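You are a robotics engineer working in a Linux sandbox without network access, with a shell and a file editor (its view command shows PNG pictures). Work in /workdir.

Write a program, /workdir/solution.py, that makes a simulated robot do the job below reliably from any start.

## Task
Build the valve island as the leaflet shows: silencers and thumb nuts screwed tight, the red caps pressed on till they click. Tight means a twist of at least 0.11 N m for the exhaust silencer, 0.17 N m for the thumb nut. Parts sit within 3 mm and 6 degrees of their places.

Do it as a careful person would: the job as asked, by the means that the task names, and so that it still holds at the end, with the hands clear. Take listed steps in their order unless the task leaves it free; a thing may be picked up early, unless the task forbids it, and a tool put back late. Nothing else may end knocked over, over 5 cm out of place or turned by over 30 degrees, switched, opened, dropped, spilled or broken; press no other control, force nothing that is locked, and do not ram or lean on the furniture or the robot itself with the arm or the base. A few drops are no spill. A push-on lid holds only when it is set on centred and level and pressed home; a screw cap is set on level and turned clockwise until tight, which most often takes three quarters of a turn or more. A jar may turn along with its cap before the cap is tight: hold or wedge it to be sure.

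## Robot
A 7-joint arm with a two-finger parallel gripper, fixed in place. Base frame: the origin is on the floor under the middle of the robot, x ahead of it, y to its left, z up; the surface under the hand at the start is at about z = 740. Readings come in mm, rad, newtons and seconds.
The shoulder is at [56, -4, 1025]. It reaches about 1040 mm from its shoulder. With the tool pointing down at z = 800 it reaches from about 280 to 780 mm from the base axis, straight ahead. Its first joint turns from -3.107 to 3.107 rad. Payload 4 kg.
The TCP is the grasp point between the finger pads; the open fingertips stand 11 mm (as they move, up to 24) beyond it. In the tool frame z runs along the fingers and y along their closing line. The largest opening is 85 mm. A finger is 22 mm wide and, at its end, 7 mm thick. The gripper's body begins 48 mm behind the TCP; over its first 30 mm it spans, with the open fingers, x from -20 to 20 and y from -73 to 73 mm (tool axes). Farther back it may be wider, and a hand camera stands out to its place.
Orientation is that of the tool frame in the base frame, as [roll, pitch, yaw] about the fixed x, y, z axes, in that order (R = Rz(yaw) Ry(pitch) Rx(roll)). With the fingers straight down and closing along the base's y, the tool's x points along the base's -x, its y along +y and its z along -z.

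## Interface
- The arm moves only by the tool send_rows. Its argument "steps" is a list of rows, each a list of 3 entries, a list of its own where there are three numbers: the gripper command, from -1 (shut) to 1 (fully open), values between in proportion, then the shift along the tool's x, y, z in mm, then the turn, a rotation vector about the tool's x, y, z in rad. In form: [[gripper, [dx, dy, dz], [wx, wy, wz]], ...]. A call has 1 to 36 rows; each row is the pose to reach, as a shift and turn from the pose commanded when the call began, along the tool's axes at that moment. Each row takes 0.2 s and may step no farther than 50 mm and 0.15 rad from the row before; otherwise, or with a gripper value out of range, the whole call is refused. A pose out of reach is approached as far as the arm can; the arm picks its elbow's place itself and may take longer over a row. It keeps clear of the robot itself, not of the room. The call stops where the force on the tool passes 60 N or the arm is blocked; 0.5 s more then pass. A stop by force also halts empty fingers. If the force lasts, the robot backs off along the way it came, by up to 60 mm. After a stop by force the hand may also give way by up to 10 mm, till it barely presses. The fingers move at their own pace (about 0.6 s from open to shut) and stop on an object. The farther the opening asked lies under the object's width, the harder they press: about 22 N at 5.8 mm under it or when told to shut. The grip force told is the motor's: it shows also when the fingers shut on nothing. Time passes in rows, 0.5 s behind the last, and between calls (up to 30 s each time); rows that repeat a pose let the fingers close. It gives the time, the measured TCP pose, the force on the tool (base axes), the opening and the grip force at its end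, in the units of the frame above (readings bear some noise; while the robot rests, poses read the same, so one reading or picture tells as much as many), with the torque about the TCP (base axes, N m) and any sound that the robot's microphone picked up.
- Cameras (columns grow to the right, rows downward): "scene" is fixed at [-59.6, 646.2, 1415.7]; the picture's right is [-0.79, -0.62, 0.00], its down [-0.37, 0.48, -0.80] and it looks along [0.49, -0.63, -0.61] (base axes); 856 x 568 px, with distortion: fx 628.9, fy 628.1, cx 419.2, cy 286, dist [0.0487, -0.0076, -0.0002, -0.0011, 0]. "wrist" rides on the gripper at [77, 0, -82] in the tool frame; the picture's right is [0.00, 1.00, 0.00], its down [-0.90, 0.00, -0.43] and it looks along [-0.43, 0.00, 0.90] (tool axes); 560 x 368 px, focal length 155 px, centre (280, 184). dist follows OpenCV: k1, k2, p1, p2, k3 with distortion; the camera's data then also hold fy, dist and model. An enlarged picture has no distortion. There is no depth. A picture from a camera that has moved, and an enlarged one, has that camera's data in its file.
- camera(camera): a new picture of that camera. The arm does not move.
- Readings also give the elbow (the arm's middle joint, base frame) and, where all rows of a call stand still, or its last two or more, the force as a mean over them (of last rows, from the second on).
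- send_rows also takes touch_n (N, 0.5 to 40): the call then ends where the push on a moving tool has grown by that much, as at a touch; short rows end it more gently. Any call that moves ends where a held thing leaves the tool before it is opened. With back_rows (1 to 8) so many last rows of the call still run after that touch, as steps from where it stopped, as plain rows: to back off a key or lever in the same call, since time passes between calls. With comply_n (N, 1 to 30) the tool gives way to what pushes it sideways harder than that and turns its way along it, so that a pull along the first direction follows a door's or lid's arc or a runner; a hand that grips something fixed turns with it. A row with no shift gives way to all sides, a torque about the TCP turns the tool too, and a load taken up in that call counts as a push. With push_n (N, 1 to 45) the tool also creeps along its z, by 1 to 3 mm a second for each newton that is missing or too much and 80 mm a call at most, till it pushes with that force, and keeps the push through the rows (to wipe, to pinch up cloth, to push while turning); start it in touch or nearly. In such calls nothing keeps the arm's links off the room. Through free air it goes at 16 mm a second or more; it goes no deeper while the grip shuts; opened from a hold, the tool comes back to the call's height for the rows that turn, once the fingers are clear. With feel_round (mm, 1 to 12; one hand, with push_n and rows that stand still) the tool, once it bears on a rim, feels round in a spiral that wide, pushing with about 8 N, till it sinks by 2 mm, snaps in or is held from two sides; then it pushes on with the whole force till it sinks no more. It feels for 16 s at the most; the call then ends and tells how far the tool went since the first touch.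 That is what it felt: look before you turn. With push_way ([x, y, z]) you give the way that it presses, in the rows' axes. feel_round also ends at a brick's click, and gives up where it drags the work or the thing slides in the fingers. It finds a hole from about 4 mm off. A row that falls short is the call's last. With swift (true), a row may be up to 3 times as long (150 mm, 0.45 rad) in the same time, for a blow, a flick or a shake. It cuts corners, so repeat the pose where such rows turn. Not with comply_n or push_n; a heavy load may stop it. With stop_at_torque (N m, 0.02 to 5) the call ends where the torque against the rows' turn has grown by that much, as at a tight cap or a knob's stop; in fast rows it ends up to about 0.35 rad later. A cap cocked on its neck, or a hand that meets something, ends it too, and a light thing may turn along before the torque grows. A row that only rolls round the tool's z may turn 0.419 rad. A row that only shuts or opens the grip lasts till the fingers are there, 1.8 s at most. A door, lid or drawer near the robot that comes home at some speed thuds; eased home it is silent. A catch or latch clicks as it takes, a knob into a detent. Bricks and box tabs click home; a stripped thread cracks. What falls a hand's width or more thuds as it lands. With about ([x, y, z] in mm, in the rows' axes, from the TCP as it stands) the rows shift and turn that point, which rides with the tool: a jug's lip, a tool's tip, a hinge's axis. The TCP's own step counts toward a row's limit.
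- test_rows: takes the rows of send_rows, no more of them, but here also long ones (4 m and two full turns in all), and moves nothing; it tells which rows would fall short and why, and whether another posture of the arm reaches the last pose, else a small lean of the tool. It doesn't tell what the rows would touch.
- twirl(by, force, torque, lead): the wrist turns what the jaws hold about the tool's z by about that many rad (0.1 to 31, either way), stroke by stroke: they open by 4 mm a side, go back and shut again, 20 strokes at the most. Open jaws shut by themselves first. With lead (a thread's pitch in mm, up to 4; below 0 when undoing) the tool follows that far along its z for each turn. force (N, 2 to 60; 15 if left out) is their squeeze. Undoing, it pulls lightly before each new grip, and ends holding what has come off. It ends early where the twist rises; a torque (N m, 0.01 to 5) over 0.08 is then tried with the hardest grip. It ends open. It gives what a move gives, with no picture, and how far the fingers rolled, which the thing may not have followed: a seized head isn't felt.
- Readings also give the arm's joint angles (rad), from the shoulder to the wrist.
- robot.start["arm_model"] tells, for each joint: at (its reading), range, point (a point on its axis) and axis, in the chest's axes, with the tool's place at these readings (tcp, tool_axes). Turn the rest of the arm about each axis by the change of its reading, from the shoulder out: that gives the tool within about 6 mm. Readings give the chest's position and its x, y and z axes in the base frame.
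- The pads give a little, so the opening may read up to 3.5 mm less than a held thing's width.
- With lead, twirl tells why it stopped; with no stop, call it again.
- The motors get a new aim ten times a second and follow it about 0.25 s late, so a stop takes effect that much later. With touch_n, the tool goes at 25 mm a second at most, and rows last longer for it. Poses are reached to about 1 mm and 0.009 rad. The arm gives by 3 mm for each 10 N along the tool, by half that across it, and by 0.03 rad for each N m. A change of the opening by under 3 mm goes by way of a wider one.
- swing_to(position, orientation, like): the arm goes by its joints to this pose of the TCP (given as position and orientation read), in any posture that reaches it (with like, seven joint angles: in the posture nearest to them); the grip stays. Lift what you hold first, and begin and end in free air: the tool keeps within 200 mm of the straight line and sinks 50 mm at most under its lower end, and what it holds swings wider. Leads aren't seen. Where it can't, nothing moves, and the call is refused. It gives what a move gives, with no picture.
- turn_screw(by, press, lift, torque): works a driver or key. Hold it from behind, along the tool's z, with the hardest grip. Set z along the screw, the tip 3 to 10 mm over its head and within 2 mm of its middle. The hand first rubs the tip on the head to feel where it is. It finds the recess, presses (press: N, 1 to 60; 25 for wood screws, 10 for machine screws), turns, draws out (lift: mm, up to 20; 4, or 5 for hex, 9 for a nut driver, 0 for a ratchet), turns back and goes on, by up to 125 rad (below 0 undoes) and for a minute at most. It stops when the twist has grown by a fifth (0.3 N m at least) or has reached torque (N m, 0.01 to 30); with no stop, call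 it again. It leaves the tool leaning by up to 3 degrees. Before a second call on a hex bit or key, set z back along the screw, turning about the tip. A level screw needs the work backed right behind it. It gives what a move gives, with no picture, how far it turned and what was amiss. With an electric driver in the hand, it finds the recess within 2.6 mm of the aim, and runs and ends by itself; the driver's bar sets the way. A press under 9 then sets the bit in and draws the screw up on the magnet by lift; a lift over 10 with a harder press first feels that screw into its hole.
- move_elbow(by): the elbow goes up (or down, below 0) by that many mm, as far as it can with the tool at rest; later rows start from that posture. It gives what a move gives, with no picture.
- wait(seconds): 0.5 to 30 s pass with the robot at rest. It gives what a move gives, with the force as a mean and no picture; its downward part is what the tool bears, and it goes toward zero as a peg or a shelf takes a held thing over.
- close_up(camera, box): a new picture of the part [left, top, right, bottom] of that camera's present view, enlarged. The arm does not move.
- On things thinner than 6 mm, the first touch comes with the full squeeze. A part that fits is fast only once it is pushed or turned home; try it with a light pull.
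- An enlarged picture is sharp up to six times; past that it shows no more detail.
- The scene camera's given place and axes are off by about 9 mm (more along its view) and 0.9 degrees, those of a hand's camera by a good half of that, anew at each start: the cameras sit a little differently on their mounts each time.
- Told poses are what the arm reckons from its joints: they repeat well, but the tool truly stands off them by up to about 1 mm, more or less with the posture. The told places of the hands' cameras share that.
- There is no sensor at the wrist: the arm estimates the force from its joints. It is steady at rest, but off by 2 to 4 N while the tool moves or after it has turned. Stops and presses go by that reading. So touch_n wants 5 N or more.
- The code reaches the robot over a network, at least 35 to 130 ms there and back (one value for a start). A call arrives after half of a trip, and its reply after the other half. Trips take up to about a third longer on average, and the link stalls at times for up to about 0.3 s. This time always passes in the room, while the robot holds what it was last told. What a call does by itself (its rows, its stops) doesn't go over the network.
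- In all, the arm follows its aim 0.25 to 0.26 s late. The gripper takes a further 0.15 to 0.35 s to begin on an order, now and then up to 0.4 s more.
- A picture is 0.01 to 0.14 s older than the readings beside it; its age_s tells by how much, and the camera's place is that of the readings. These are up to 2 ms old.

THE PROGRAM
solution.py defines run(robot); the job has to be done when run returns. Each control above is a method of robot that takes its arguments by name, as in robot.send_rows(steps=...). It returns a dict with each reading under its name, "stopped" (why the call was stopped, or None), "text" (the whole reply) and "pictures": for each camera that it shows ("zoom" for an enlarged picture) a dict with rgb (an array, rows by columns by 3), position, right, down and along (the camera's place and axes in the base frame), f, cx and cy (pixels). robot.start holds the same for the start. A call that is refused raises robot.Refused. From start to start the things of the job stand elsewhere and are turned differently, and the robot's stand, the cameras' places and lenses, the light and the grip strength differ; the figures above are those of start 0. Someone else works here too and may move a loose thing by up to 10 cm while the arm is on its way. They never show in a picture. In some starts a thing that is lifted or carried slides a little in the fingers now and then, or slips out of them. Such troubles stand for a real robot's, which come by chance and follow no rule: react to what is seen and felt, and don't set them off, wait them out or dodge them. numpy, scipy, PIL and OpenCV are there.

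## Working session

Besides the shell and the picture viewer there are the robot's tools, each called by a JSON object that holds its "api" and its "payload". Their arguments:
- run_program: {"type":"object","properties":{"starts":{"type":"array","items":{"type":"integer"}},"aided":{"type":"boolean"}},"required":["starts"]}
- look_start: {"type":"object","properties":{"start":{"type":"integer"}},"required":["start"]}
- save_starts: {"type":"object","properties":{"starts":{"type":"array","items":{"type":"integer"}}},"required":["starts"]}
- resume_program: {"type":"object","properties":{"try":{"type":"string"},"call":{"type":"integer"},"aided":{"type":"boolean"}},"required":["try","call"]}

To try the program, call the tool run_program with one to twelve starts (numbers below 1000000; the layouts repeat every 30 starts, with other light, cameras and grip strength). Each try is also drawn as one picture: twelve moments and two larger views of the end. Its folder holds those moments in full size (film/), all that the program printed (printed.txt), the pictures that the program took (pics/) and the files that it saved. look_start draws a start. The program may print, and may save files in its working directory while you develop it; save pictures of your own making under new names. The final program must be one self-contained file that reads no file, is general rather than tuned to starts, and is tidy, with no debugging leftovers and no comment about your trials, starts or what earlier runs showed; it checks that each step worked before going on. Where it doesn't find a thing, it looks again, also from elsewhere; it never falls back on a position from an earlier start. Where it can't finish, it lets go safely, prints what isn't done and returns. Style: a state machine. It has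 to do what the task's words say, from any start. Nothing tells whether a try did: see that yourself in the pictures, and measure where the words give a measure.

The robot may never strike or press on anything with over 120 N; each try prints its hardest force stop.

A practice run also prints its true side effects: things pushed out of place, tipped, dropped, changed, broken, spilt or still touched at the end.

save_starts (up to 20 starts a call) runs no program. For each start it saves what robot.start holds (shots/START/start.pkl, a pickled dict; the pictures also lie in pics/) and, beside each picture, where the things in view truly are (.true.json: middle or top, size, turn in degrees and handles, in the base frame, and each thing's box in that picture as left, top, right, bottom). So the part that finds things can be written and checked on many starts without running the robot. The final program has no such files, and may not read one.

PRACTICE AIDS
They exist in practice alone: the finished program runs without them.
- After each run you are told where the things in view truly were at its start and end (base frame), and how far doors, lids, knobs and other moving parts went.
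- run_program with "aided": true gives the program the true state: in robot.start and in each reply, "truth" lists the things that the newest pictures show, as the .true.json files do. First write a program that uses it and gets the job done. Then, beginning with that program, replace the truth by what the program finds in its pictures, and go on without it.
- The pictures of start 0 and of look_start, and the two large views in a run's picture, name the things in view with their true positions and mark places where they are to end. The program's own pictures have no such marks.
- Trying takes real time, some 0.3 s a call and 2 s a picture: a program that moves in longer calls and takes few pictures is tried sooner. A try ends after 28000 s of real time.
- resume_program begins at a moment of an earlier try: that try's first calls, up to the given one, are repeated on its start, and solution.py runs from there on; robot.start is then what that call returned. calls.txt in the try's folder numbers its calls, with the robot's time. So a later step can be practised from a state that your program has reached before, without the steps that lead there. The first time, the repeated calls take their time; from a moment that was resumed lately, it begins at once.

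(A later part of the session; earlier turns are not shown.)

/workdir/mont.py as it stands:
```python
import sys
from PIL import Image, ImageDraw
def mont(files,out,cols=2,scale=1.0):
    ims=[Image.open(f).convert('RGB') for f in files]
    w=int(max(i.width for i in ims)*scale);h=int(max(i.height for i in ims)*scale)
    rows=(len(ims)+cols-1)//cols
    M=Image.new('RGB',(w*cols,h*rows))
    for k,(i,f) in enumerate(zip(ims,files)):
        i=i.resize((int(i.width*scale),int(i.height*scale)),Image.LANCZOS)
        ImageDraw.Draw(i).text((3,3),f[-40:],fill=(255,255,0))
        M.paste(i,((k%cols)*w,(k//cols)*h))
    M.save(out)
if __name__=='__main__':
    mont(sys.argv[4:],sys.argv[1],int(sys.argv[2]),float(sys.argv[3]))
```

View /workdir/tmp/a.png

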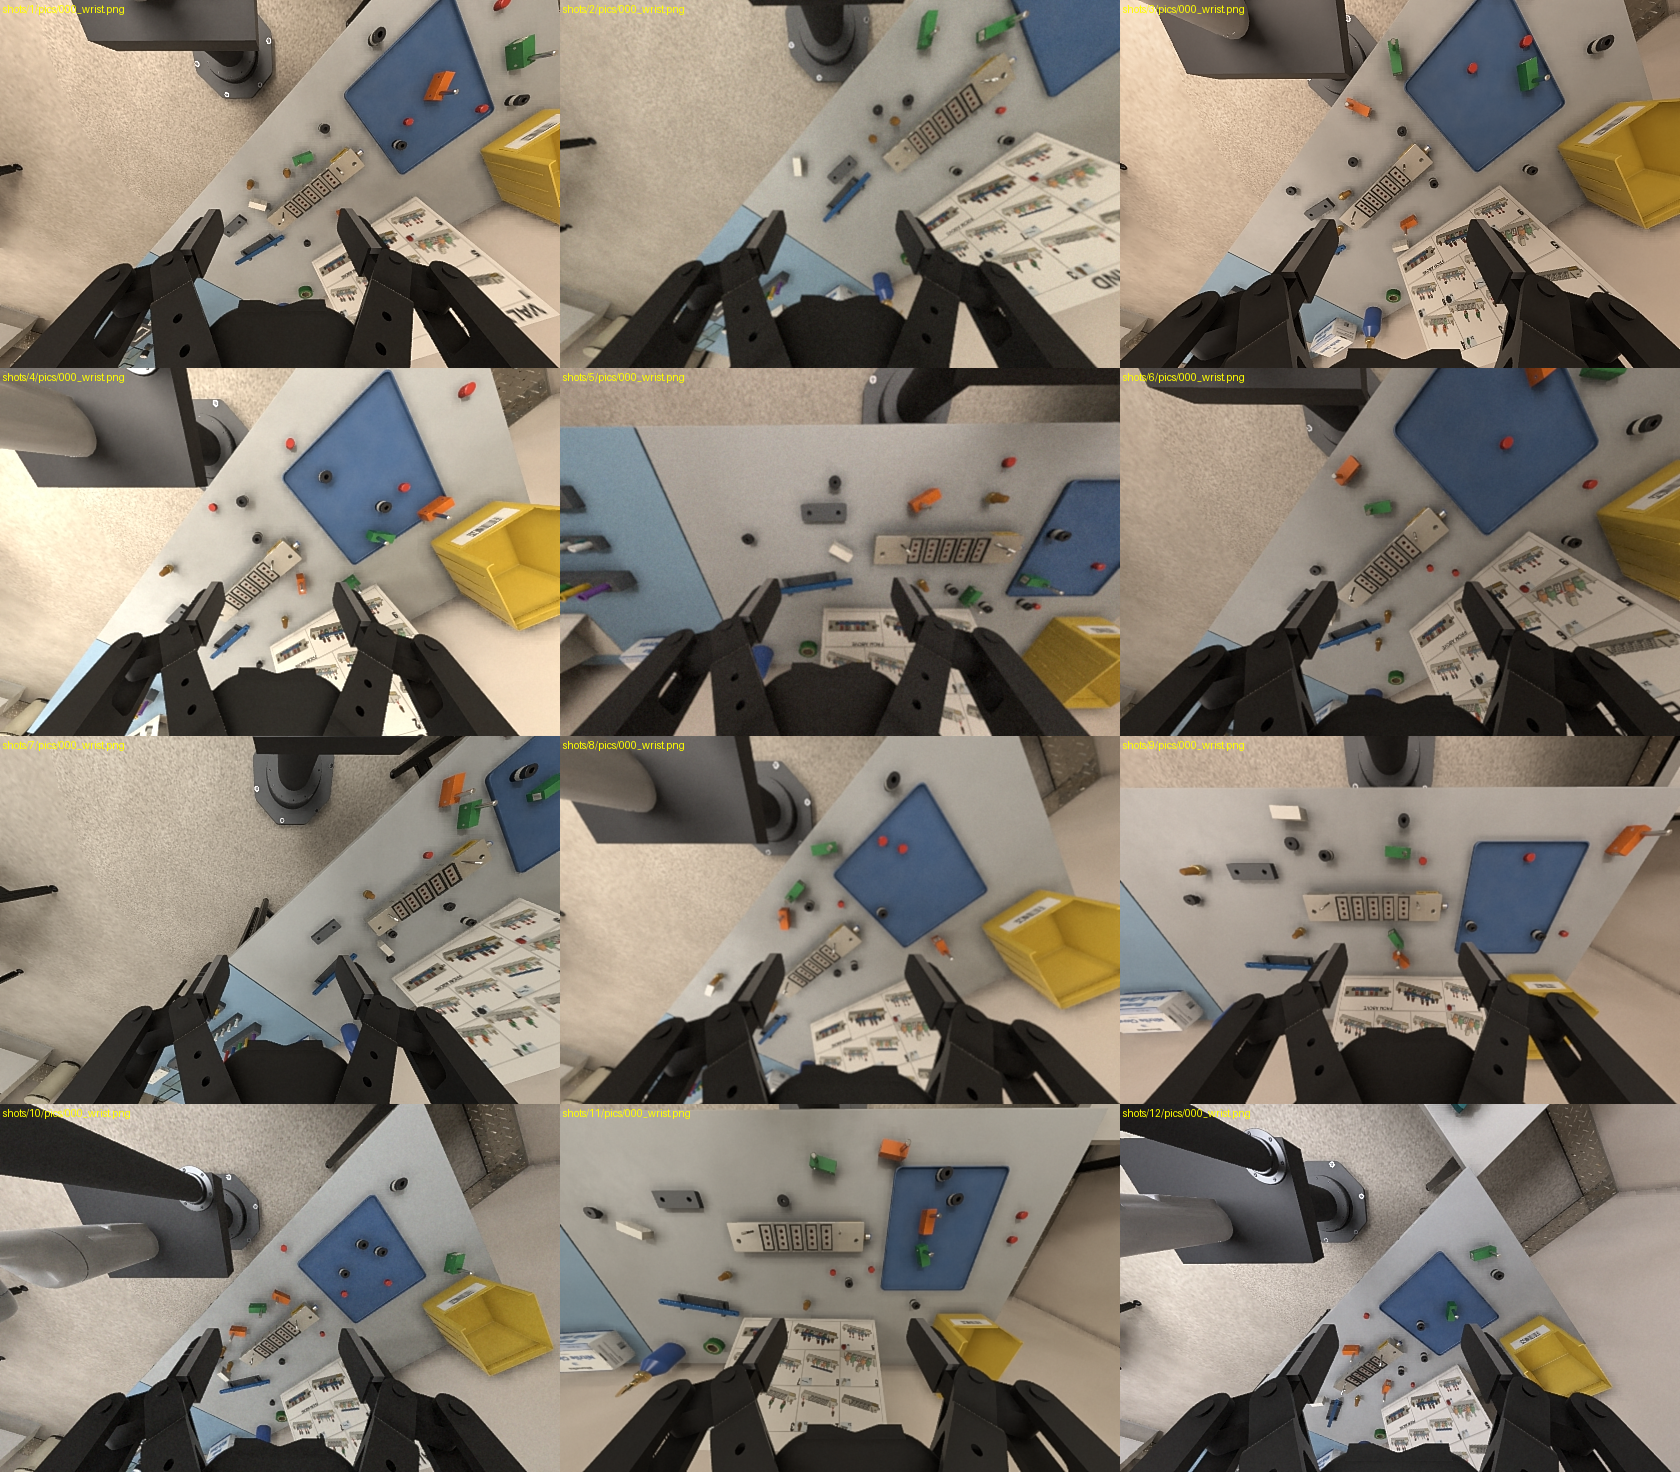

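```bash
cd /workdir; cat > tmp/ls3.py <<'EOF'
import json,pickle,numpy as np
from scipy.spatial.transform import Rotation as Ro
np.set_printoptions(precision=3,suppress=True,linewidth=200)
for s in range(20):
    st=pickle.load(open(f'shots/{s}/start.pkl','rb'))
    R=Ro.from_euler('xyz',st['orientation']).as_matrix(); p=np.array(st['position'])
    w=st['pictures']['wrist']
    print(s,R.T@(w['position']-p),R.T@w['right'],R.T@w['along'],w['f'],w['cx'],w['cy'],st['finger_gap'])
print(st.keys(), w.keys())
EOF
python3 tmp/ls3.py
cat > solution.py <<'EOF'
import numpy as np, pickle, time
from scipy.spatial.transform import Rotation as Ro
def pose(r):
    return np.array(r['position'],float), Ro.from_euler('xyz',r['orientation']).as_matrix()
def down(yaw,tilt=0):
    return Ro.from_euler('z',yaw).as_matrix()@np.diag([1.,-1,-1])@Ro.from_euler('y',tilt).as_matrix()
class A:
    def __init__(s,robot):
        s.robot=robot; s.r=robot.start; s.g=1.; s.log=[]
    def move(s,p,R,**kw):
        p0,R0=pose(s.r)
        d=R0.T@(np.array(p)-p0); w=Ro.from_matrix(R0.T@R).as_rotvec()
        n=int(max(1,np.ceil(np.linalg.norm(d)/40),np.ceil(np.linalg.norm(w)/0.14)))
        rows=[[s.g,list(map(float,d*k/n)),list(map(float,w*k/n))] for k in range(1,n+1)]
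        t=time.time()
        s.r=s.robot.send_rows(steps=rows,**kw)
        p1,R1=pose(s.r)
        print('move',n,'err',(p1-p).round(2),Ro.from_matrix(R1.T@R).as_rotvec().round(4),s.r['stopped'],s.r['joint angles'],s.r['clock'],round(time.time()-t,2),list(s.r.get('pictures',{})))
    def pic(s,box=None,cam='wrist'):
        t=time.time()
        r=s.robot.close_up(camera=cam,box=box) if box else s.robot.camera(camera=cam)
        print('pic',round(time.time()-t,2),list(r.keys()),r['text'])
        s.log.append((s.r['position'],s.r['orientation'],list(r['pictures'].values())[0],r.get('truth')))
def run(robot):
    a=A(robot)
    a.move([420,-130,950],down(-np.pi/2)); print(a.r['text']); print(a.r.keys())
    a.move([420,-130,950],down(-np.pi/2))
    a.pic()
    for yaw,x,y in ((-np.pi/2,470,-40),(0,400,-130),(np.pi/2,470,-220)):
        a.move([x,y,900],down(yaw)); a.move([x,y,900],down(yaw))
        a.pic(); a.pic([140,30,420,214]); a.pic([210,90,350,182])
    a.pic(cam='scene')
    print(robot.test_rows(steps=[[1,[0,600,0],[0,0,0]]]))
    pickle.dump(a.log,open('log.pkl','wb'))
EOF
```

```text
0 [ 76.3     0.069 -80.9  ] [ 0.     1.    -0.001] [-0.431  0.001  0.903] 155.1 280.0 184.0 85.1
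1 [ 77.1    -0.594 -80.9  ] [-0.     1.     0.001] [-0.43  -0.001  0.903] 155.1 280.0 184.0 85.1
2 [ 77.5     0.379 -80.7  ] [0.    1.    0.001] [-0.431 -0.001  0.902] 155.1 280.0 184.0 85.1
3 [ 77.5    -0.094 -81.1  ] [0.001 1.    0.001] [-0.43  -0.     0.903] 155.1 280.0 184.0 85.1
4 [ 77.4     0.475 -80.899] [-0.     1.    -0.002] [-0.432  0.001  0.902] 155.1 280.0 184.0 85.1
5 [ 76.5   -0.03 -80.8 ] [-0.001  1.     0.003] [-0.431 -0.003  0.902] 155.1 280.0 184.0 85.0
6 [ 75.9     0.222 -80.7  ] [ 0.001  1.    -0.001] [-0.431  0.001  0.902] 155.1 280.0 184.0 85.3
7 [ 77.137  -0.756 -81.154] [ 0.002  1.    -0.002] [-0.43   0.002  0.903] 155.1 280.0 184.0 85.3
8 [ 76.6    -0.155 -81.   ] [ 0.002  1.    -0.002] [-0.43   0.002  0.903] 155.1 280.0 184.0 85.3
9 [ 76.299  -0.993 -80.699] [0. 1. 0.] [-0.43  -0.     0.903] 155.1 280.0 184.0 85.1
10 [ 76.799  -0.67  -80.9  ] [ 0.002  1.    -0.001] [-0.432  0.001  0.902] 155.1 280.0 184.0 85.1
11 [ 76.701  -0.626 -80.7  ] [-0.001  1.     0.   ] [-0.43  -0.001  0.903] 155.1 280.0 184.0 85.1
12 [ 77.4    -0.617 -81.001] [ 0.     1.    -0.001] [-0.43   0.001  0.903] 155.1 280.0 184.0 85.1
13 [ 77.4     0.798 -80.6  ] [-0.001  1.     0.001] [-0.429 -0.001  0.903] 155.1 280.0 184.0 85.2
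14 [ 76.4    -0.007 -80.8  ] [-0.001  1.     0.001] [-0.429 -0.001  0.903] 155.1 280.0 184.0 85.2
15 [ 77.2     0.598 -80.7  ] [ 0.001  1.    -0.001] [-0.431  0.001  0.903] 155.1 280.0 184.0 85.2
16 [ 76.7    -0.298 -80.9  ] [-0.002  1.     0.001] [-0.432 -0.002  0.902] 155.1 280.0 184.0 85.1
17 [ 76.4     0.778 -80.8  ] [-0.002  1.     0.003] [-0.43  -0.003  0.903] 155.1 280.0 184.0 85.2
18 [ 76.8    -0.493 -80.7  ] [ 0.001  1.    -0.001] [-0.43   0.001  0.903] 155.1 280.0 184.0 85.3
19 [ 76.72   -0.507 -80.677] [-0.     1.     0.001] [-0.431 -0.001  0.902] 155.1 280.0 184.0 85.3
dict_keys(['stopped', 'text', 'clock', 'position', 'orientation', 'contact_force', 'moment', 'finger_gap', 'finger_force', 'joint angles', 'elbow', 'chest position', 'chest axes', 'pictures', 'arm_model']) dict_keys(['position', 'right', 'down', 'along', 'f', 'cx', 'cy', 'age_s', 'rgb'])
```

{"api": "run_program", "payload": {"starts": [0], "aided": true}}

```text
start 0: the program ran to its end; ended at 14 s after 20 calls; force stops 0; side effects: none; picture: runs/003_start0/film.png
truly, at the start (base frame, mm): green air valve middle [286.0, 63.0, 771.0], turned 58.0 degrees; solenoid coil middle [583.0, 130.0, 756.0], turned 28.0 degrees; green air valve middle [533.0, 179.0, 775.0], turned -114.0 degrees; solenoid coil middle [552.0, 409.0, 752.0], turned -54.0 degrees; orange air valve middle [412.0, 207.0, 775.0], turned 79.0 degrees; solenoid coil middle [582.0, 14.0, 752.0], turned 86.0 degrees; orange air valve middle [355.0, -7.0, 771.0], turned -43.0 degrees; solenoid coil middle [326.0, 382.0, 752.0], turned -115.0 degrees; blanking block middle [392.0, -499.0, 754.0], turned 6.0 degrees; clamp bar middle [508.0, -410.0, 760.0], turned -59.0 degrees; coil cap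 middle [611.0, 202.0, 750.0], turned -82.0 degrees; coil cap middle [610.0, 249.0, 750.0], turned 105.0 degrees; coil cap middle [759.0, 137.0, 746.0], turned 176.0 degrees; coil cap middle [627.0, 383.0, 746.0], turned -83.0 degrees; exhaust silencer middle [618.0, -243.0, 761.0], turned -159.0 degrees; thumb nut middle [482.0, -617.0, 749.0], turned -120.0 degrees
truly, at the end (base frame, mm): green air valve middle [286.0, 63.0, 771.0], turned 58.0 degrees; solenoid coil middle [583.0, 130.0, 756.0], turned 28.0 degrees; green air valve middle [533.0, 179.0, 775.0], turned -114.0 degrees; solenoid coil middle [552.0, 409.0, 752.0], turned -54.0 degrees; orange air valve middle [412.0, 207.0, 775.0], turned 79.0 degrees; solenoid coil middle [582.0, 14.0, 752.0], turned 86.0 degrees; orange air valve middle [355.0, -7.0, 771.0], turned -43.0 degrees; solenoid coil middle [326.0, 382.0, 752.0], turned -115.0 degrees; blanking block middle [392.0, -499.0, 754.0], turned 6.0 degrees; clamp bar middle [508.0, -410.0, 760.0], turned -59.0 degrees; coil cap middle [611.0, 202.0, 750.0], turned -82.0 degrees; coil cap middle [610.0, 249.0, 750.0], turned 105.0 degrees; coil cap middle [759.0, 137.0, 746.0], turned 176.0 degrees; coil cap middle [627.0, 383.0, 746.0], turned -83.0 degrees; exhaust silencer middle [618.0, -243.0, 761.0], turned -159.0 degrees; thumb nut middle [482.0, -617.0, 749.0], turned -120.0 degrees
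ure reaches the last pose from here)', 'would fall short': 'row 1 (row 1: joint 4 at its end (1 is at the shoulder); short by 331.0 mm and 0.0 rad; no clear posture reaches the last pose from here)', 'truth': [{'name': 'green air valve', 'centre': [286.0, 63.0, 771.0], 'size': [20.0, 52.0, 62.0], 'yaw': 58.0, 'tilt': 0, 'foot_top_z': [740.0, 802.0]}, {'name': 'solenoid coil', 'centre': [583.0, 130.0, 756.0], 'size': [23.0, 23.0, 25.0], 'yaw': 28.0, 'tilt': 0, 'foot_top_z': [744.0, 769.0]}, {'name': 'green air valve', 'centre': [533.0, 179.0, 775.0], 'size': [20.0, 52.0, 62.0], 'yaw': -114.0, 'tilt': 0, 'foot_top_z': [744.0, 806.0]}, {'name': 'solenoid coil', 'centre': [552.0, 409.0, 752.0], 'size': [23.0, 23.0, 25.0], 'yaw': -54.0, 'tilt': 0, 'foot_top_z': [740.0, 765.0]}, {'name': 'orange air valve', 'centre': [412.0, 207.0, 775.0], 'size': [20.0, 52.0, 62.0], 'yaw': 79.0, 'tilt': 0, 'foot_top_z': [744.0, 806.0]}, {'name': 'solenoid coil', 'centre': [582.0, 14.0, 752.0], 'size': [23.0, 23.0, 25.0], 'yaw': 86.0, 'tilt': 0, 'foot_top_z': [740.0, 765.0]}, {'name': 'orange air valve', 'centre': [355.0, -7.0, 771.0], 'size': [20.0, 52.0, 62.0], 'yaw': -43.0, 'tilt': 0, 'foot_top_z': [740.0, 802.0]}, {'name': 'solenoid coil', 'centre': [326.0, 382.0, 752.0], 'size': [23.0, 23.0, 25.0], 'yaw': -115.0, 'tilt': 0, 'foot_top_z': [740.0, 765.0]}, {'name': 'blanking block', 'centre': [392.0, -499.0, 754.0], 'size': [20.0, 52.0, 28.0], 'yaw': 6.0, 'tilt': 0, 'foot_top_z': [740.0, 768.0]}, {'name': 'clamp bar', 'centre': [508.0, -410.0, 760.0], 'size': [224.0, 16.0, 8.0], 'yaw': -59.0, 'tilt': 0, 'foot_top_z': [756.0, 764.0]}, {'name': 'coil cap', 'centre': [611.0, 202.0, 750.0], 'size': [17.0, 17.0, 13.0], 'yaw': -82.0, 'tilt': 0, 'foot_top_z': [744.0, 757.0]}, {'name': 'coil cap',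 'centre': [610.0, 249.0, 750.0], 'size': [17.0, 17.0, 13.0], 'yaw': 105.0, 'tilt': 0, 'foot_top_z': [744.0, 757.0]}, {'name': 'coil cap', 'centre': [759.0, 137.0, 746.0], 'size': [17.0, 17.0, 13.0], 'yaw': 176.0, 'tilt': 0, 'foot_top_z': [740.0, 753.0]}, {'name': 'coil cap', 'centre': [627.0, 383.0, 746.0], 'size': [17.0, 17.0, 13.0], 'yaw': -83.0, 'tilt': 0, 'foot_top_z': [740.0, 753.0]}, {'name': 'exhaust silencer', 'centre': [618.0, -243.0, 761.0], 'size': [22.0, 22.0, 42.0], 'yaw': -159.0, 'tilt': 0, 'foot_top_z': [740.0, 782.0]}, {'name': 'thumb nut', 'centre': [482.0, -617.0, 749.0], 'size': [25.0, 25.0, 18.0], 'yaw': -120.0, 'tilt': 0, 'foot_top_z': [740.0, 758.0]}], 'pictures': {}}
```

```bash
cd /workdir; cut -c1-420 runs/003_start0/printed.txt; ls runs/003_start0 runs/003_start0/pics; python3 mont.py tmp/a.png 3 1 $(ls runs/003_start0/pics/*.png | grep -v scene | tail -n 9)
```

```text
move 12 err [-0.6  0.3 -0.5] [-0.0006  0.002   0.0018] None [-0.641, 0.311, -0.372, 1.848, 0.129, 1.007, -1.354] 3.2 2.4 []
clock: 3.2
position: [419.4, -129.7, 949.5]
orientation: [-3.141, 0.002, -1.569]
contact_force: [2.1, -0.6, -3.8]
moment: [-0.05, 0.58, -0.22]
finger_gap: 85.1
finger_force: 0.1
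joint angles: [-0.641, 0.311, -0.372, 1.848, 0.129, 1.007, -1.354]
elbow: [158.1, -80.1, 1426.1]
joints allow a turn about the tool's z of: [1.92, -5.585]
chest position: [0.1, -0.1, 1024.7]
chest axes: [[1.0, 0.0, 0.0001], [0.0, 1.0, 0.0001], [-0.0001, -0.0001, 1.0]]
dict_keys(['stopped', 'text', 'clock', 'position', 'orientation', 'contact_force', 'moment', 'finger_gap', 'finger_force', 'joint angles', 'elbow', "joints allow a turn about the tool's z of", 'chest position', 'chest axes', 'truth', 'pictures'])
move 1 err [ 0.3 -0.6  0.7] [-0.0016  0.002  -0.0002] None [-0.641, 0.311, -0.37, 1.843, 0.127, 1.011, -1.353] 3.9 0.61 []
pic 1.12 ['stopped', 'text', 'taken', 'truth', 'pictures'] taken
move 3 err [ 1.  -0.2 -0.8] [ 0.0056 -0.006  -0.0022] None [-0.351, 0.452, -0.353, 1.829, 0.201, 0.901, -1.669] 5.1 0.65 []
move 1 err [-0.3  0.5 -0.1] [-0.0016  0.002  -0.0012] None [-0.36, 0.443, -0.358, 1.84, 0.192, 0.89, -1.66] 5.9 1.11 []
pic 0.64 ['stopped', 'text', 'taken', 'truth', 'pictures'] taken
pic 0.52 ['stopped', 'text', '2.00 times; it has an f, cx and cy of its own', 'truth', 'pictures'] 2.00 times; it has an f, cx and cy of its own
pic 0.57 ['stopped', 'text', '4.00 times; it has an f, cx and cy of its own', 'truth', 'pictures'] 4.00 times; it has an f, cx and cy of its own
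move 12 err [-0.6 -0.8  0.5] [ 0.0036 -0.004  -0.    ] None [-0.958, 0.438, -0.789, 1.981, 0.405, 0.88, -0.045] 9.0 2.52 []
move 1 err [ 0.4  0.  -0.7] [-0.0056  0.001  -0.002 ] None [-0.956, 0.447, -0.789, 1.972, 0.401, 0.887, -0.045] 9.7 0.64 []
pic 1.02 ['stopped', 'text', 'taken', 'truth', 'pictures'] taken
pic 0.55 ['stopped', 'text', '2.00 times; it has an f, cx and cy of its own', 'truth', 'pictures'] 2.00 times; it has an f, cx and cy of its own
pic 0.59 ['stopped', 'text', '4.00 times; it has an f, cx and cy of its own', 'truth', 'pictures'] 4.00 times; it has an f, cx and cy of its own
move 12 err [0.9 0.8 0.4] [-0.0046  0.002   0.0052] None [-1.121, 0.81, -1.119, 1.635, 0.775, 1.208, 1.4] 12.8 2.02 []
move 1 err [-0.1 -0.3  0.5] [ 0.0036 -0.002   0.0032] None [-1.133, 0.808, -1.124, 1.642, 0.773, 1.199, 1.403] 13.6 1.61 []
pic 0.66 ['stopped', 'text', 'taken', 'truth', 'pictures'] taken
pic 0.57 ['stopped', 'text', '2.00 times; it has an f, cx and cy of its own', 'truth', 'pictures'] 2.00 times; it has an f, cx and cy of its own
pic 0.58 ['stopped', 'text', '4.00 times; it has an f, cx and cy of its own', 'truth', 'pictures'] 4.00 times; it has an f, cx and cy of its own
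pic 1.57 ['stopped', 'text', 'taken', 'truth', 'pictures'] taken
{'stopped': None, 'text': 'would fall short: row 1 (row 1: joint 4 at its end (1 is at the shoulder); short by 331.0 mm and 0.0 rad; no clear posture reaches the last pose from here)', 'would fall short': 'row 1 (row 1: joint 4 at its end (1 is at the shoulder); short by 331.0 mm and 0.0 rad; no clear posture reaches the last pose from here)', 'truth': [{'name': 'green air valve', 'centre': [286.0, 63.0, 771.0], 'siz
runs/003_start0:
calls.txt
film
film.png
log.pkl
pics
printed.txt
solution.py

runs/003_start0/pics:
000_scene.json
000_scene.png
000_wrist.json
000_wrist.png
003_wrist.json
003_wrist.png
007_wrist.json
007_wrist.png
008_zoom.json
008_zoom.png
009_zoom.json
009_zoom.png
012_wrist.json
012_wrist.png
013_zoom.json
013_zoom.png
014_zoom.json
014_zoom.png
018_wrist.json
018_wrist.png
019_zoom.json
019_zoom.png
020_zoom.json
020_zoom.png
021_scene.json
021_scene.png
```

View /workdir/tmp/a.png

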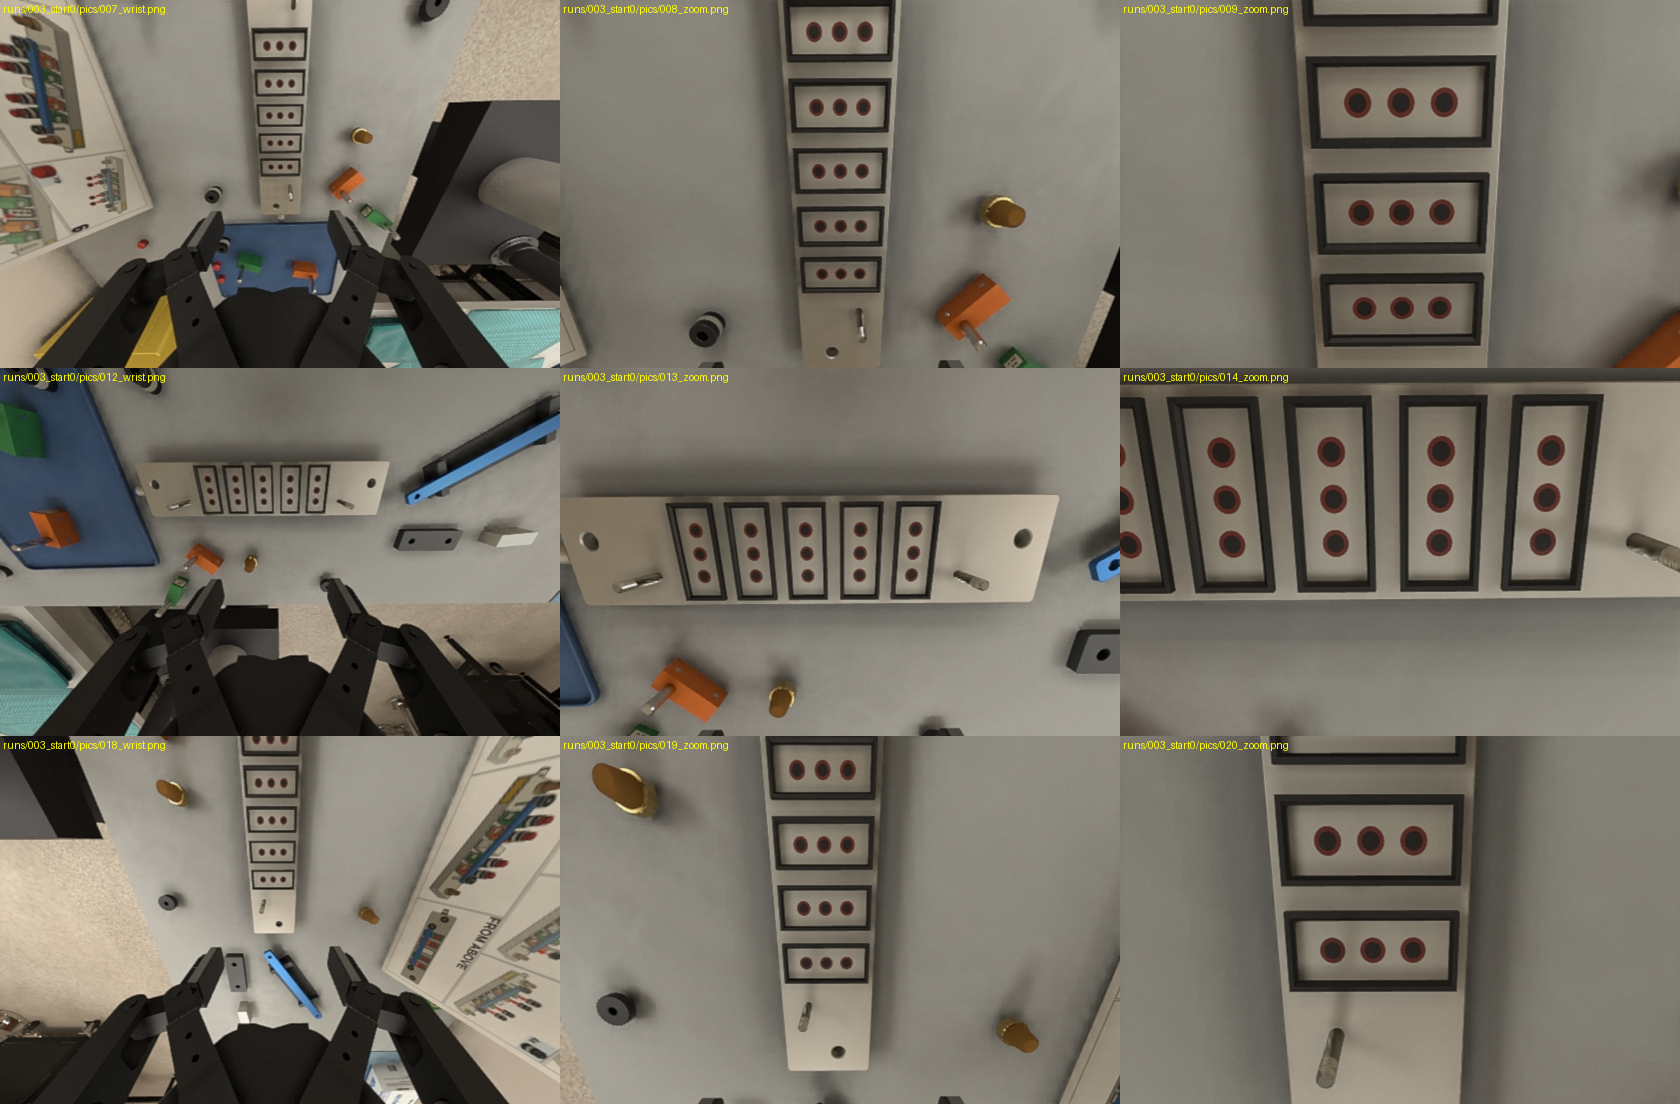

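View /workdir/runs/003_start0/film.png

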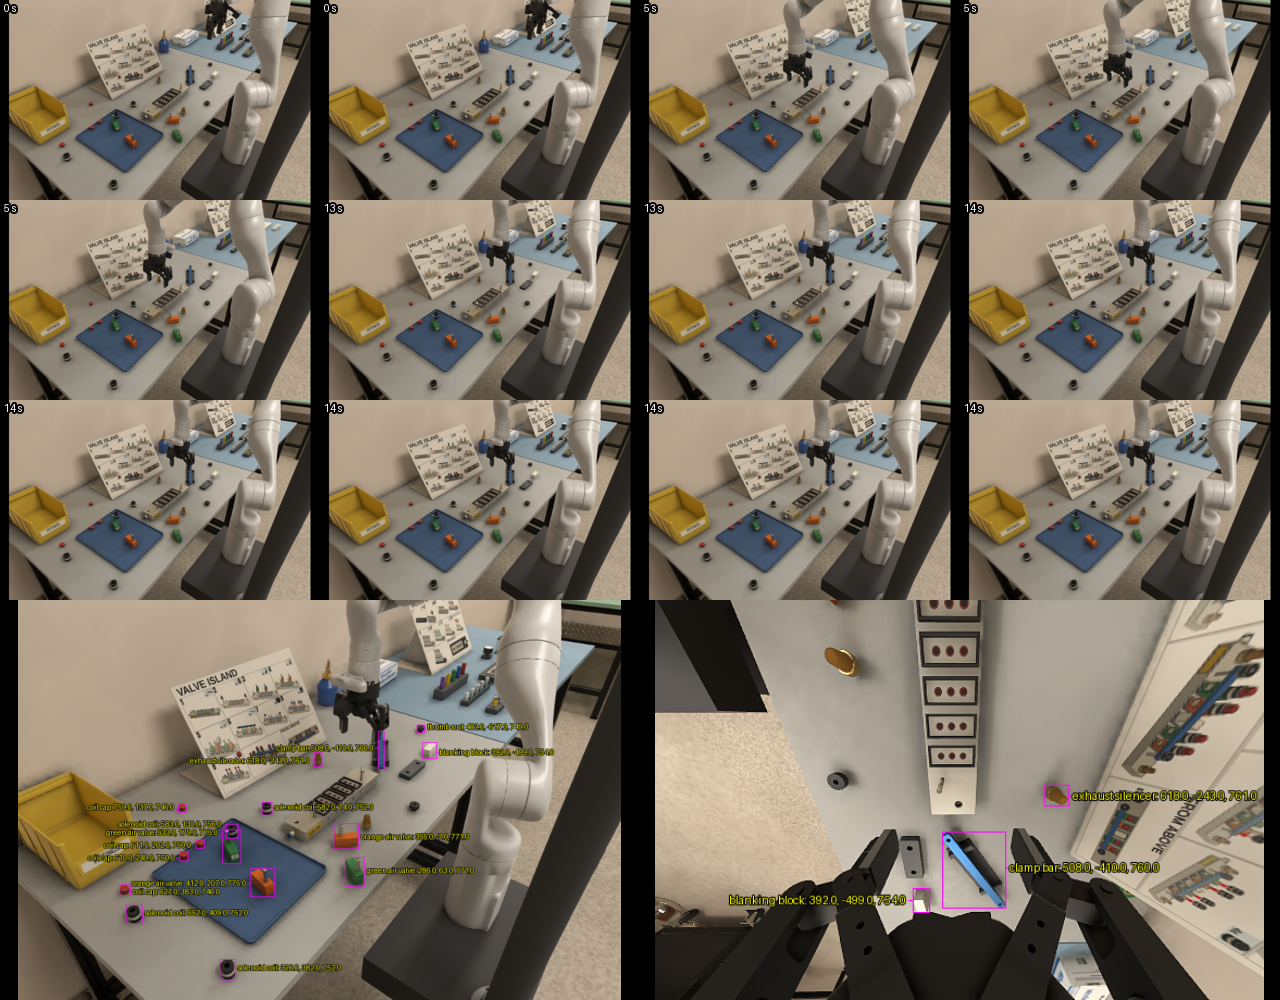

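```bash
cd /workdir; cat > tmp/l1.py <<'EOF'
import json,pickle,numpy as np
from scipy.spatial.transform import Rotation as Ro
np.set_printoptions(precision=4,suppress=True,linewidth=200)
L=pickle.load(open('runs/003_start0/log.pkl','rb'))
for p,o,w,t in L:
    R=Ro.from_euler('xyz',o).as_matrix(); p=np.array(p)
    print(p,o,R.T@(w['position']-p),R.T@w['right'],R.T@w['along'],w['f'],w['cx'],w['cy'],w['age_s'],[x['name'] for x in t][-4:])
EOF
python3 tmp/l1.py
```

```text
[ 420.3 -130.6  950.7] [-3.14, 0.002, -1.571] [ 76.6381  -0.6446 -80.9525] [0.001  1.     0.0002] [-0.4309  0.0003  0.9025] 155.1 280.0 184.0 0.026 ['coil cap', 'coil cap', 'exhaust silencer', 'thumb nut']
[469.7 -39.5 899.9] [-3.14, 0.002, -1.572] [ 76.9379  -0.6216 -80.8532] [ 0.0001  1.     -0.0002] [-0.4308  0.0002  0.9024] 155.1 280.0 184.0 0.054 ['coil cap', 'coil cap', 'exhaust silencer', 'thumb nut']
[469.7 -39.5 899.9] [-3.14, 0.002, -1.572] [ 76.9378  -0.7216 -80.853 ] [ 0.0001  1.     -0.0001] [-0.4308  0.0001  0.9024] 310.1 280.0 308.0 0.037 ['coil cap', 'coil cap', 'exhaust silencer', 'thumb nut']
[469.7 -39.5 899.9] [-3.14, 0.002, -1.572] [ 76.9376  -0.7217 -80.953 ] [0. 1. 0.] [-0.4307 -0.      0.9025] 620.2 280.0 376.0 0.03 ['coil cap', 'coil cap', 'exhaust silencer', 'thumb nut']
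[ 400.4 -130.   899.3] [-3.136, 0.001, -0.002] [ 77.5204  -0.0064 -80.6788] [ 0.0014  1.     -0.0005] [-0.4307  0.001   0.9024] 155.1 280.0 184.0 0.039 ['coil cap', 'coil cap', 'exhaust silencer', 'thumb nut']
[ 400.4 -130.   899.3] [-3.136, 0.001, -0.002] [ 77.5206   0.0936 -80.6793] [ 0.0013  1.     -0.0005] [-0.4306  0.001   0.9025] 310.1 280.0 308.0 0.023 ['coil cap', 'coil cap', 'exhaust silencer', 'thumb nut']
[ 400.4 -130.   899.3] [-3.136, 0.001, -0.002] [ 77.5205   0.093  -80.7793] [ 0.0013  1.     -0.0005] [-0.4306  0.001   0.9025] 620.2 280.0 376.0 0.039 ['coil cap', 'coil cap', 'exhaust silencer', 'thumb nut']
[ 469.9 -220.3  900.5] [3.138, -0.002, 1.574] [ 77.0609   0.5357 -80.5446] [0.0008 1.     0.0008] [-0.4302 -0.0003  0.9027] 155.1 280.0 184.0 0.025 ['coil cap', 'coil cap', 'exhaust silencer', 'thumb nut']
[ 469.9 -220.3  900.5] [3.138, -0.002, 1.574] [ 77.0609   0.5357 -80.5446] [0.0008 1.     0.0008] [-0.4302 -0.0003  0.9027] 310.1 280.0 308.0 0.042 ['coil cap', 'coil cap', 'exhaust silencer', 'thumb nut']
[ 469.9 -220.3  900.5] [3.138, -0.002, 1.574] [ 77.0609   0.5357 -80.5446] [0.0008 1.     0.0008] [-0.4302 -0.0004  0.9027] 620.2 280.0 376.0 0.035 ['coil cap', 'coil cap', 'exhaust silencer', 'thumb nut']
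[ 469.9 -220.3  900.5] [3.138, -0.002, 1.574] [ 869.2206 -524.8732 -515.3516] [-0.6161 -0.7877 -0.0041] [-0.6283  0.4882  0.6058] 628.9 419.2 286.0 0.063 ['coil cap', 'coil cap', 'exhaust silencer', 'thumb nut']
```

```bash
cd /workdir; cat > exp_base.py <<'EOF'
import numpy as np, pickle, time
from scipy.spatial.transform import Rotation as Ro
np.set_printoptions(precision=4,suppress=True,linewidth=200)
def pose(r):
    return np.array(r['position'],float), Ro.from_euler('xyz',r['orientation']).as_matrix()
def down(yaw,tilt=0):
    return Ro.from_euler('z',yaw).as_matrix()@np.diag([1.,-1,-1])@Ro.from_euler('y',tilt).as_matrix()
CAM=np.array([77,0,-81.]); CR=np.array([[0,1,0],[-.9025,0,-.4307],[-.4307,0,.9025]])
class A:
    def __init__(s,robot):
        s.robot=robot; s.r=robot.start; s.g=1.; s.log=[]; s.cp,s.cR=pose(s.r)
    def rep(s,tag):
        p1,R1=pose(s.r)
        print(tag,'err',(p1-s.cp).round(2),Ro.from_matrix(R1@s.cR.T).as_rotvec().round(4),s.r['stopped'],s.r['joint angles'],s.r['clock'],s.r['contact_force'],s.r['finger_gap'],s.r['finger_force'])
    def move(s,p,R,hold=0,step=40,**kw):
        p0,R0=s.cp,s.cR
        d=R0.T@(np.array(p)-p0); w=Ro.from_matrix(R0.T@R).as_rotvec()
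        n=int(max(1,np.ceil(np.linalg.norm(d)/step),np.ceil(np.linalg.norm(w)/0.14)))
        rows=[[s.g,list(map(float,d*min(k,n)/n)),list(map(float,w*min(k,n)/n))] for k in range(1,n+1+hold)]
        s.r=s.robot.send_rows(steps=rows,**kw)
        s.cp,s.cR=np.array(p,float),R
        s.rep('move%d'%n)
    def wait(s,t=0.5):
        s.r=s.robot.wait(seconds=t); s.rep('  wait')
    def pic(s,box=None,cam='wrist',tag=None):
        r=s.robot.close_up(camera=cam,box=box) if box else s.robot.camera(camera=cam)
        s.log.append((s.r['position'],s.r['orientation'],list(r['pictures'].values())[0],tag,s.r['joint angles'],s.r['finger_gap']))
    def zoom(s,P,z,tag=None):
        p,R=pose(s.r); c=CR@(R.T@(np.array(P)-p)-CAM); u=280+155.1*c[0]/c[2]; v=184+155.1*c[1]/c[2]
        w,h=280/z,184/z; u=np.clip(u,w,560-w); v=np.clip(v,h,368-h)
        s.pic([int(round(x)) for x in (u-w,v-h,u+w,v+h)],tag=tag)
    def save(s):
        pickle.dump(s.log,open('log.pkl','wb'))
EOF
cat exp_base.py > solution.py; cat >> solution.py <<'EOF'
def run(robot):
    a=A(robot)
    M=np.array([466,-128,770.])
    first=True
    for yaw,tilt,h in ((-2.4,0,110),(-1.57,0,110),(-.8,0,110),(0,0,110),(.8,0,110),(1.57,0,110),(0.8,0.35,110),(0,0.4,110),(0,-0.4,110),(-.8,-.4,110),(-1.57,0.4,110),(-1.57,-0.4,110),(-1.57,0,200),(0,0,200),(0,0,60)):
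        R=down(yaw,tilt)
        d=R@np.array([-.2,0,.98])
        c=M-d*(h+81)/-d[2]
        a.move(c-R@CAM,R); a.wait()
        if first or h==60: a.wait(); a.wait(2); first=False
        a.zoom(M,1.75 if h<150 else 2.5,'M')
    a.save()
EOF
```

```text
(no output)
```

{"api": "run_program", "payload": {"starts": [0]}}

```text
start 0: the program ran to its end; ended at 52 s after 49 calls; force stops 0; side effects: none; picture: runs/004_start0/film.png
truly, at the start (base frame, mm): green air valve middle [286.0, 63.0, 771.0], turned 58.0 degrees; solenoid coil middle [583.0, 130.0, 756.0], turned 28.0 degrees; green air valve middle [533.0, 179.0, 775.0], turned -114.0 degrees; solenoid coil middle [552.0, 409.0, 752.0], turned -54.0 degrees; orange air valve middle [412.0, 207.0, 775.0], turned 79.0 degrees; solenoid coil middle [582.0, 14.0, 752.0], turned 86.0 degrees; orange air valve middle [355.0, -7.0, 771.0], turned -43.0 degrees; solenoid coil middle [326.0, 382.0, 752.0], turned -115.0 degrees; blanking block middle [392.0, -499.0, 754.0], turned 6.0 degrees; clamp bar middle [508.0, -410.0, 760.0], turned -59.0 degrees; coil cap middle [611.0, 202.0, 750.0], turned -82.0 degrees; coil cap middle [610.0, 249.0, 750.0], turned 105.0 degrees; coil cap middle [759.0, 137.0, 746.0], turned 176.0 degrees; coil cap middle [627.0, 383.0, 746.0], turned -83.0 degrees; exhaust silencer middle [618.0, -243.0, 761.0], turned -159.0 degrees; thumb nut middle [482.0, -617.0, 749.0], turned -120.0 degrees
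truly, at the end (base frame, mm): green air valve middle [286.0, 63.0, 771.0], turned 58.0 degrees; solenoid coil middle [583.0, 130.0, 756.0], turned 28.0 degrees; green air valve middle [533.0, 179.0, 775.0], turned -114.0 degrees; solenoid coil middle [552.0, 409.0, 752.0], turned -54.0 degrees; orange air valve middle [412.0, 207.0, 775.0], turned 79.0 degrees; solenoid coil middle [582.0, 14.0, 752.0], turned 86.0 degrees; orange air valve middle [355.0, -7.0, 771.0], turned -43.0 degrees; solenoid coil middle [326.0, 382.0, 752.0], turned -115.0 degrees; blanking block middle [392.0, -499.0, 754.0], turned 6.0 degrees; clamp bar middle [508.0, -410.0, 760.0], turned -59.0 degrees; coil cap middle [611.0, 202.0, 750.0], turned -82.0 degrees; coil cap middle [610.0, 249.0, 750.0], turned 105.0 degrees; coil cap middle [759.0, 137.0, 746.0], turned 176.0 degrees; coil cap middle [627.0, 383.0, 746.0], turned -83.0 degrees; exhaust silencer middle [618.0, -243.0, 761.0], turned -159.0 degrees; thumb nut middle [482.0, -617.0, 749.0], turned -120.0 degrees
] 26.1 [3.5, -1.4, -3.4] 85.1 0.1
  wait err [-0.07 -0.7   0.19] [-0.0015 -0.003  -0.0006] None [-1.114, 0.368, -0.689, 2.428, 0.609, 0.077, -0.099] 27.1 [4.0, -1.0, -3.5] 85.1 0.0
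move6 err [-0.38  0.2   0.02] [ 0.0015 -0.001  -0.0056] None [-0.415, 0.777, -0.36, 1.255, 0.286, 1.555, 0.033] 29.3 [3.4, 0.1, -1.8] 85.1 0.1
  wait err [-0.28  0.   -0.48] [-0.0015  0.     -0.0044] None [-0.414, 0.777, -0.36, 1.257, 0.288, 1.555, 0.031] 30.3 [3.8, 0.6, -1.5] 85.1 0.0
move6 err [ 0.09 -0.    0.82] [-0.0029  0.0044 -0.0038] None [-0.548, 0.742, -0.216, 1.29, -0.019, 1.489, -0.44] 32.1 [3.2, -0.6, -3.1] 85.1 0.0
  wait err [-0.01  0.2   0.42] [-0.0008  0.0051 -0.0012] None [-0.548, 0.742, -0.216, 1.29, -0.019, 1.489, -0.438] 33.2 [3.2, -0.5, -2.7] 85.1 0.1
move8 err [-0.14 -0.03  0.49] [ 0.004  -0.0052 -0.0008] None [0.518, 0.565, 0.501, 1.944, 0.202, 0.73, -1.808] 35.4 [1.7, 0.2, -2.1] 85.1 0.0
  wait err [-0.04  0.27  0.19] [ 0.004  -0.0015  0.0016] None [0.518, 0.565, 0.499, 1.944, 0.204, 0.731, -1.806] 36.4 [1.8, -0.2, -1.7] 85.1 0.0
move6 err [ 0.08 -0.72 -0.08] [ 0.     -0.0005  0.0028] None [-0.504, 0.581, 0.152, 1.585, -0.419, 1.262, -0.738] 38.4 [2.3, -0.6, -2.7] 85.1 0.1
  wait err [-0.22 -0.62  0.02] [ 0.     -0.0005  0.0028] None [-0.504, 0.581, 0.152, 1.585, -0.419, 1.262, -0.738] 39.5 [2.5, -0.3, -2.4] 85.1 0.0
move3 err [ 0.22 -0.85  0.4 ] [ 0.002  -0.0006 -0.004 ] None [-0.089, 0.34, 0.239, 1.705, -0.091, 1.108, -1.218] 40.7 [2.3, 0.2, -2.2] 85.1 0.1
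  wait err [ 0.32 -0.65  0.2 ] [ 0.004   0.0036 -0.003 ] None [-0.091, 0.342, 0.239, 1.703, -0.091, 1.112, -1.216] 41.7 [2.3, 0.2, -2.3] 85.1 0.1
move12 err [-0.05 -0.2   0.1 ] [-0.0016  0.002   0.    ] None [-0.361, 0.314, -0.052, 1.738, 0.021, 1.091, 0.302] 44.7 [4.0, -0.5, -3.1] 85.1 0.0
  wait err [ 0.05 -0.2  -0.2 ] [-0.0004  0.004  -0.004 ] None [-0.361, 0.316, -0.052, 1.738, 0.019, 1.093, 0.3] 45.8 [4.1, -0.6, -3.3] 85.1 0.1
move4 err [-0.58  0.1  -0.1 ] [-0.0004  0.004  -0.004 ] None [-0.374, 0.494, -0.037, 2.032, 0.033, 0.621, 0.311] 47.1 [3.9, 0.1, -2.1] 85.1 0.1
  wait err [-0.18  0.1   0.6 ] [-0.0004  0.004  -0.004 ] None [-0.374, 0.492, -0.037, 2.032, 0.033, 0.621, 0.311] 48.2 [3.7, 0.0, -2.5] 85.1 0.0
  wait err [-0.18  0.1   0.5 ] [-0.0004  0.004  -0.004 ] None [-0.374, 0.492, -0.037, 2.032, 0.033, 0.621, 0.311] 49.2 [3.8, 0.0, -2.6] 85.1 0.0
  wait err [-0.18  0.1   0.5 ] [-0.0004  0.004  -0.004 ] None [-0.374, 0.492, -0.037, 2.032, 0.033, 0.621, 0.311] 51.8 [3.7, -0.2, -2.6] 85.1 0.0
```

```bash
cd /workdir; head -20 runs/004_start0/printed.txt; python3 mont.py tmp/a.png 3 1 $(ls runs/004_start0/pics/*zoom.png)
```

```text
move8 err [0.36 0.32 0.2 ] [-0.0012 -0.0011 -0.    ] None [-0.384, 0.524, -0.22, 1.754, 0.145, 0.876, -2.3] 2.3 [-0.1, -1.4, -1.4] 85.1 0.1
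  wait err [0.46 0.12 0.5 ] [-0.0025  0.0004  0.    ] None [-0.382, 0.524, -0.218, 1.752, 0.145, 0.88, -2.3] 3.3 [0.5, -0.8, -1.9] 85.1 0.0
  wait err [0.46 0.12 0.5 ] [-0.0025  0.0004  0.    ] None [-0.382, 0.524, -0.218, 1.752, 0.145, 0.88, -2.3] 4.4 [0.6, -0.8, -1.9] 85.1 0.0
  wait err [0.46 0.12 0.5 ] [-0.0025  0.0004  0.    ] None [-0.382, 0.524, -0.218, 1.752, 0.145, 0.88, -2.3] 6.9 [0.5, -0.8, -1.8] 85.1 0.0
move6 err [-0.67 -0.02  0.  ] [-0.003   0.0006  0.001 ] None [-0.536, 0.499, -0.445, 1.852, 0.281, 0.85, -1.618] 8.7 [3.2, -0.1, -3.7] 85.1 0.1
  wait err [-0.57  0.08  0.1 ] [-0.003   0.0006 -0.001 ] None [-0.536, 0.499, -0.445, 1.852, 0.281, 0.852, -1.62] 9.7 [3.3, -0.5, -3.7] 85.1 0.0
move6 err [-0.11 -0.07  0.2 ] [-0.0011  0.0011 -0.003 ] None [-0.737, 0.508, -0.663, 1.918, 0.41, 0.853, -0.944] 11.7 [2.2, -0.1, -4.2] 85.1 0.2
  wait err [-0.11 -0.07  0.3 ] [-0.0011  0.0011 -0.003 ] None [-0.737, 0.508, -0.663, 1.918, 0.408, 0.855, -0.944] 12.7 [1.9, 0.0, -4.1] 85.1 0.1
move6 err [-0.08  0.1   0.1 ] [-0.0016 -0.003   0.002 ] None [-0.951, 0.576, -0.887, 1.927, 0.567, 0.906, -0.222] 14.5 [4.1, 0.0, -3.1] 85.1 0.2
  wait err [-0.08  0.2   0.2 ] [-0.0036 -0.002  -0.002 ] None [-0.949, 0.574, -0.885, 1.927, 0.567, 0.906, -0.223] 15.6 [3.9, 0.1, -3.0] 85.1 0.2
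move6 err [ 0.29 -0.63  0.6 ] [ 0.0025 -0.0002  0.005 ] None [-1.086, 0.726, -1.094, 1.852, 0.745, 1.045, 0.489] 17.4 [3.1, 1.0, -2.2] 85.1 0.0
  wait err [ 0.29 -0.53  0.6 ] [ 0.0025 -0.0002  0.001 ] None [-1.084, 0.724, -1.093, 1.854, 0.745, 1.045, 0.485] 18.4 [3.3, 1.2, -2.5] 85.1 0.1
move6 err [ 0.43 -0.58  0.6 ] [ 0.002  -0.0016  0.001 ] None [-1.098, 0.876, -1.244, 1.758, 0.895, 1.199, 1.161] 20.2 [1.7, -0.4, -2.2] 85.1 0.0
  wait err [ 0.33 -0.48  0.6 ] [-0.     -0.0016 -0.003 ] None [-1.096, 0.874, -1.243, 1.759, 0.894, 1.199, 1.157] 21.3 [2.0, -0.6, -2.0] 85.1 0.1
move7 err [-0.52 -0.01  0.09] [-0.0031 -0.0017 -0.0052] None [-1.506, 0.873, -1.241, 2.002, 0.717, 0.775, 0.745] 23.3 [3.5, 0.4, -3.0] 85.1 0.0
  wait err [-0.22 -0.11  0.09] [-0.0031 -0.0017 -0.0022] None [-1.504, 0.874, -1.241, 2.0, 0.717, 0.777, 0.749] 24.3 [4.0, 0.7, -3.0] 85.1 0.1
move6 err [-0.27 -0.7   0.29] [-0.0006 -0.003  -0.0062] None [-1.112, 0.368, -0.688, 2.429, 0.607, 0.073, -0.103] 26.1 [3.5, -1.4, -3.4] 85.1 0.1
  wait err [-0.07 -0.7   0.19] [-0.0015 -0.003  -0.0006] None [-1.114, 0.368, -0.689, 2.428, 0.609, 0.077, -0.099] 27.1 [4.0, -1.0, -3.5] 85.1 0.0
move6 err [-0.38  0.2   0.02] [ 0.0015 -0.001  -0.0056] None [-0.415, 0.777, -0.36, 1.255, 0.286, 1.555, 0.033] 29.3 [3.4, 0.1, -1.8] 85.1 0.1
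  wait err [-0.28  0.   -0.48] [-0.0015  0.     -0.0044] None [-0.414, 0.777, -0.36, 1.257, 0.288, 1.555, 0.031] 30.3 [3.8, 0.6, -1.5] 85.1 0.0
```

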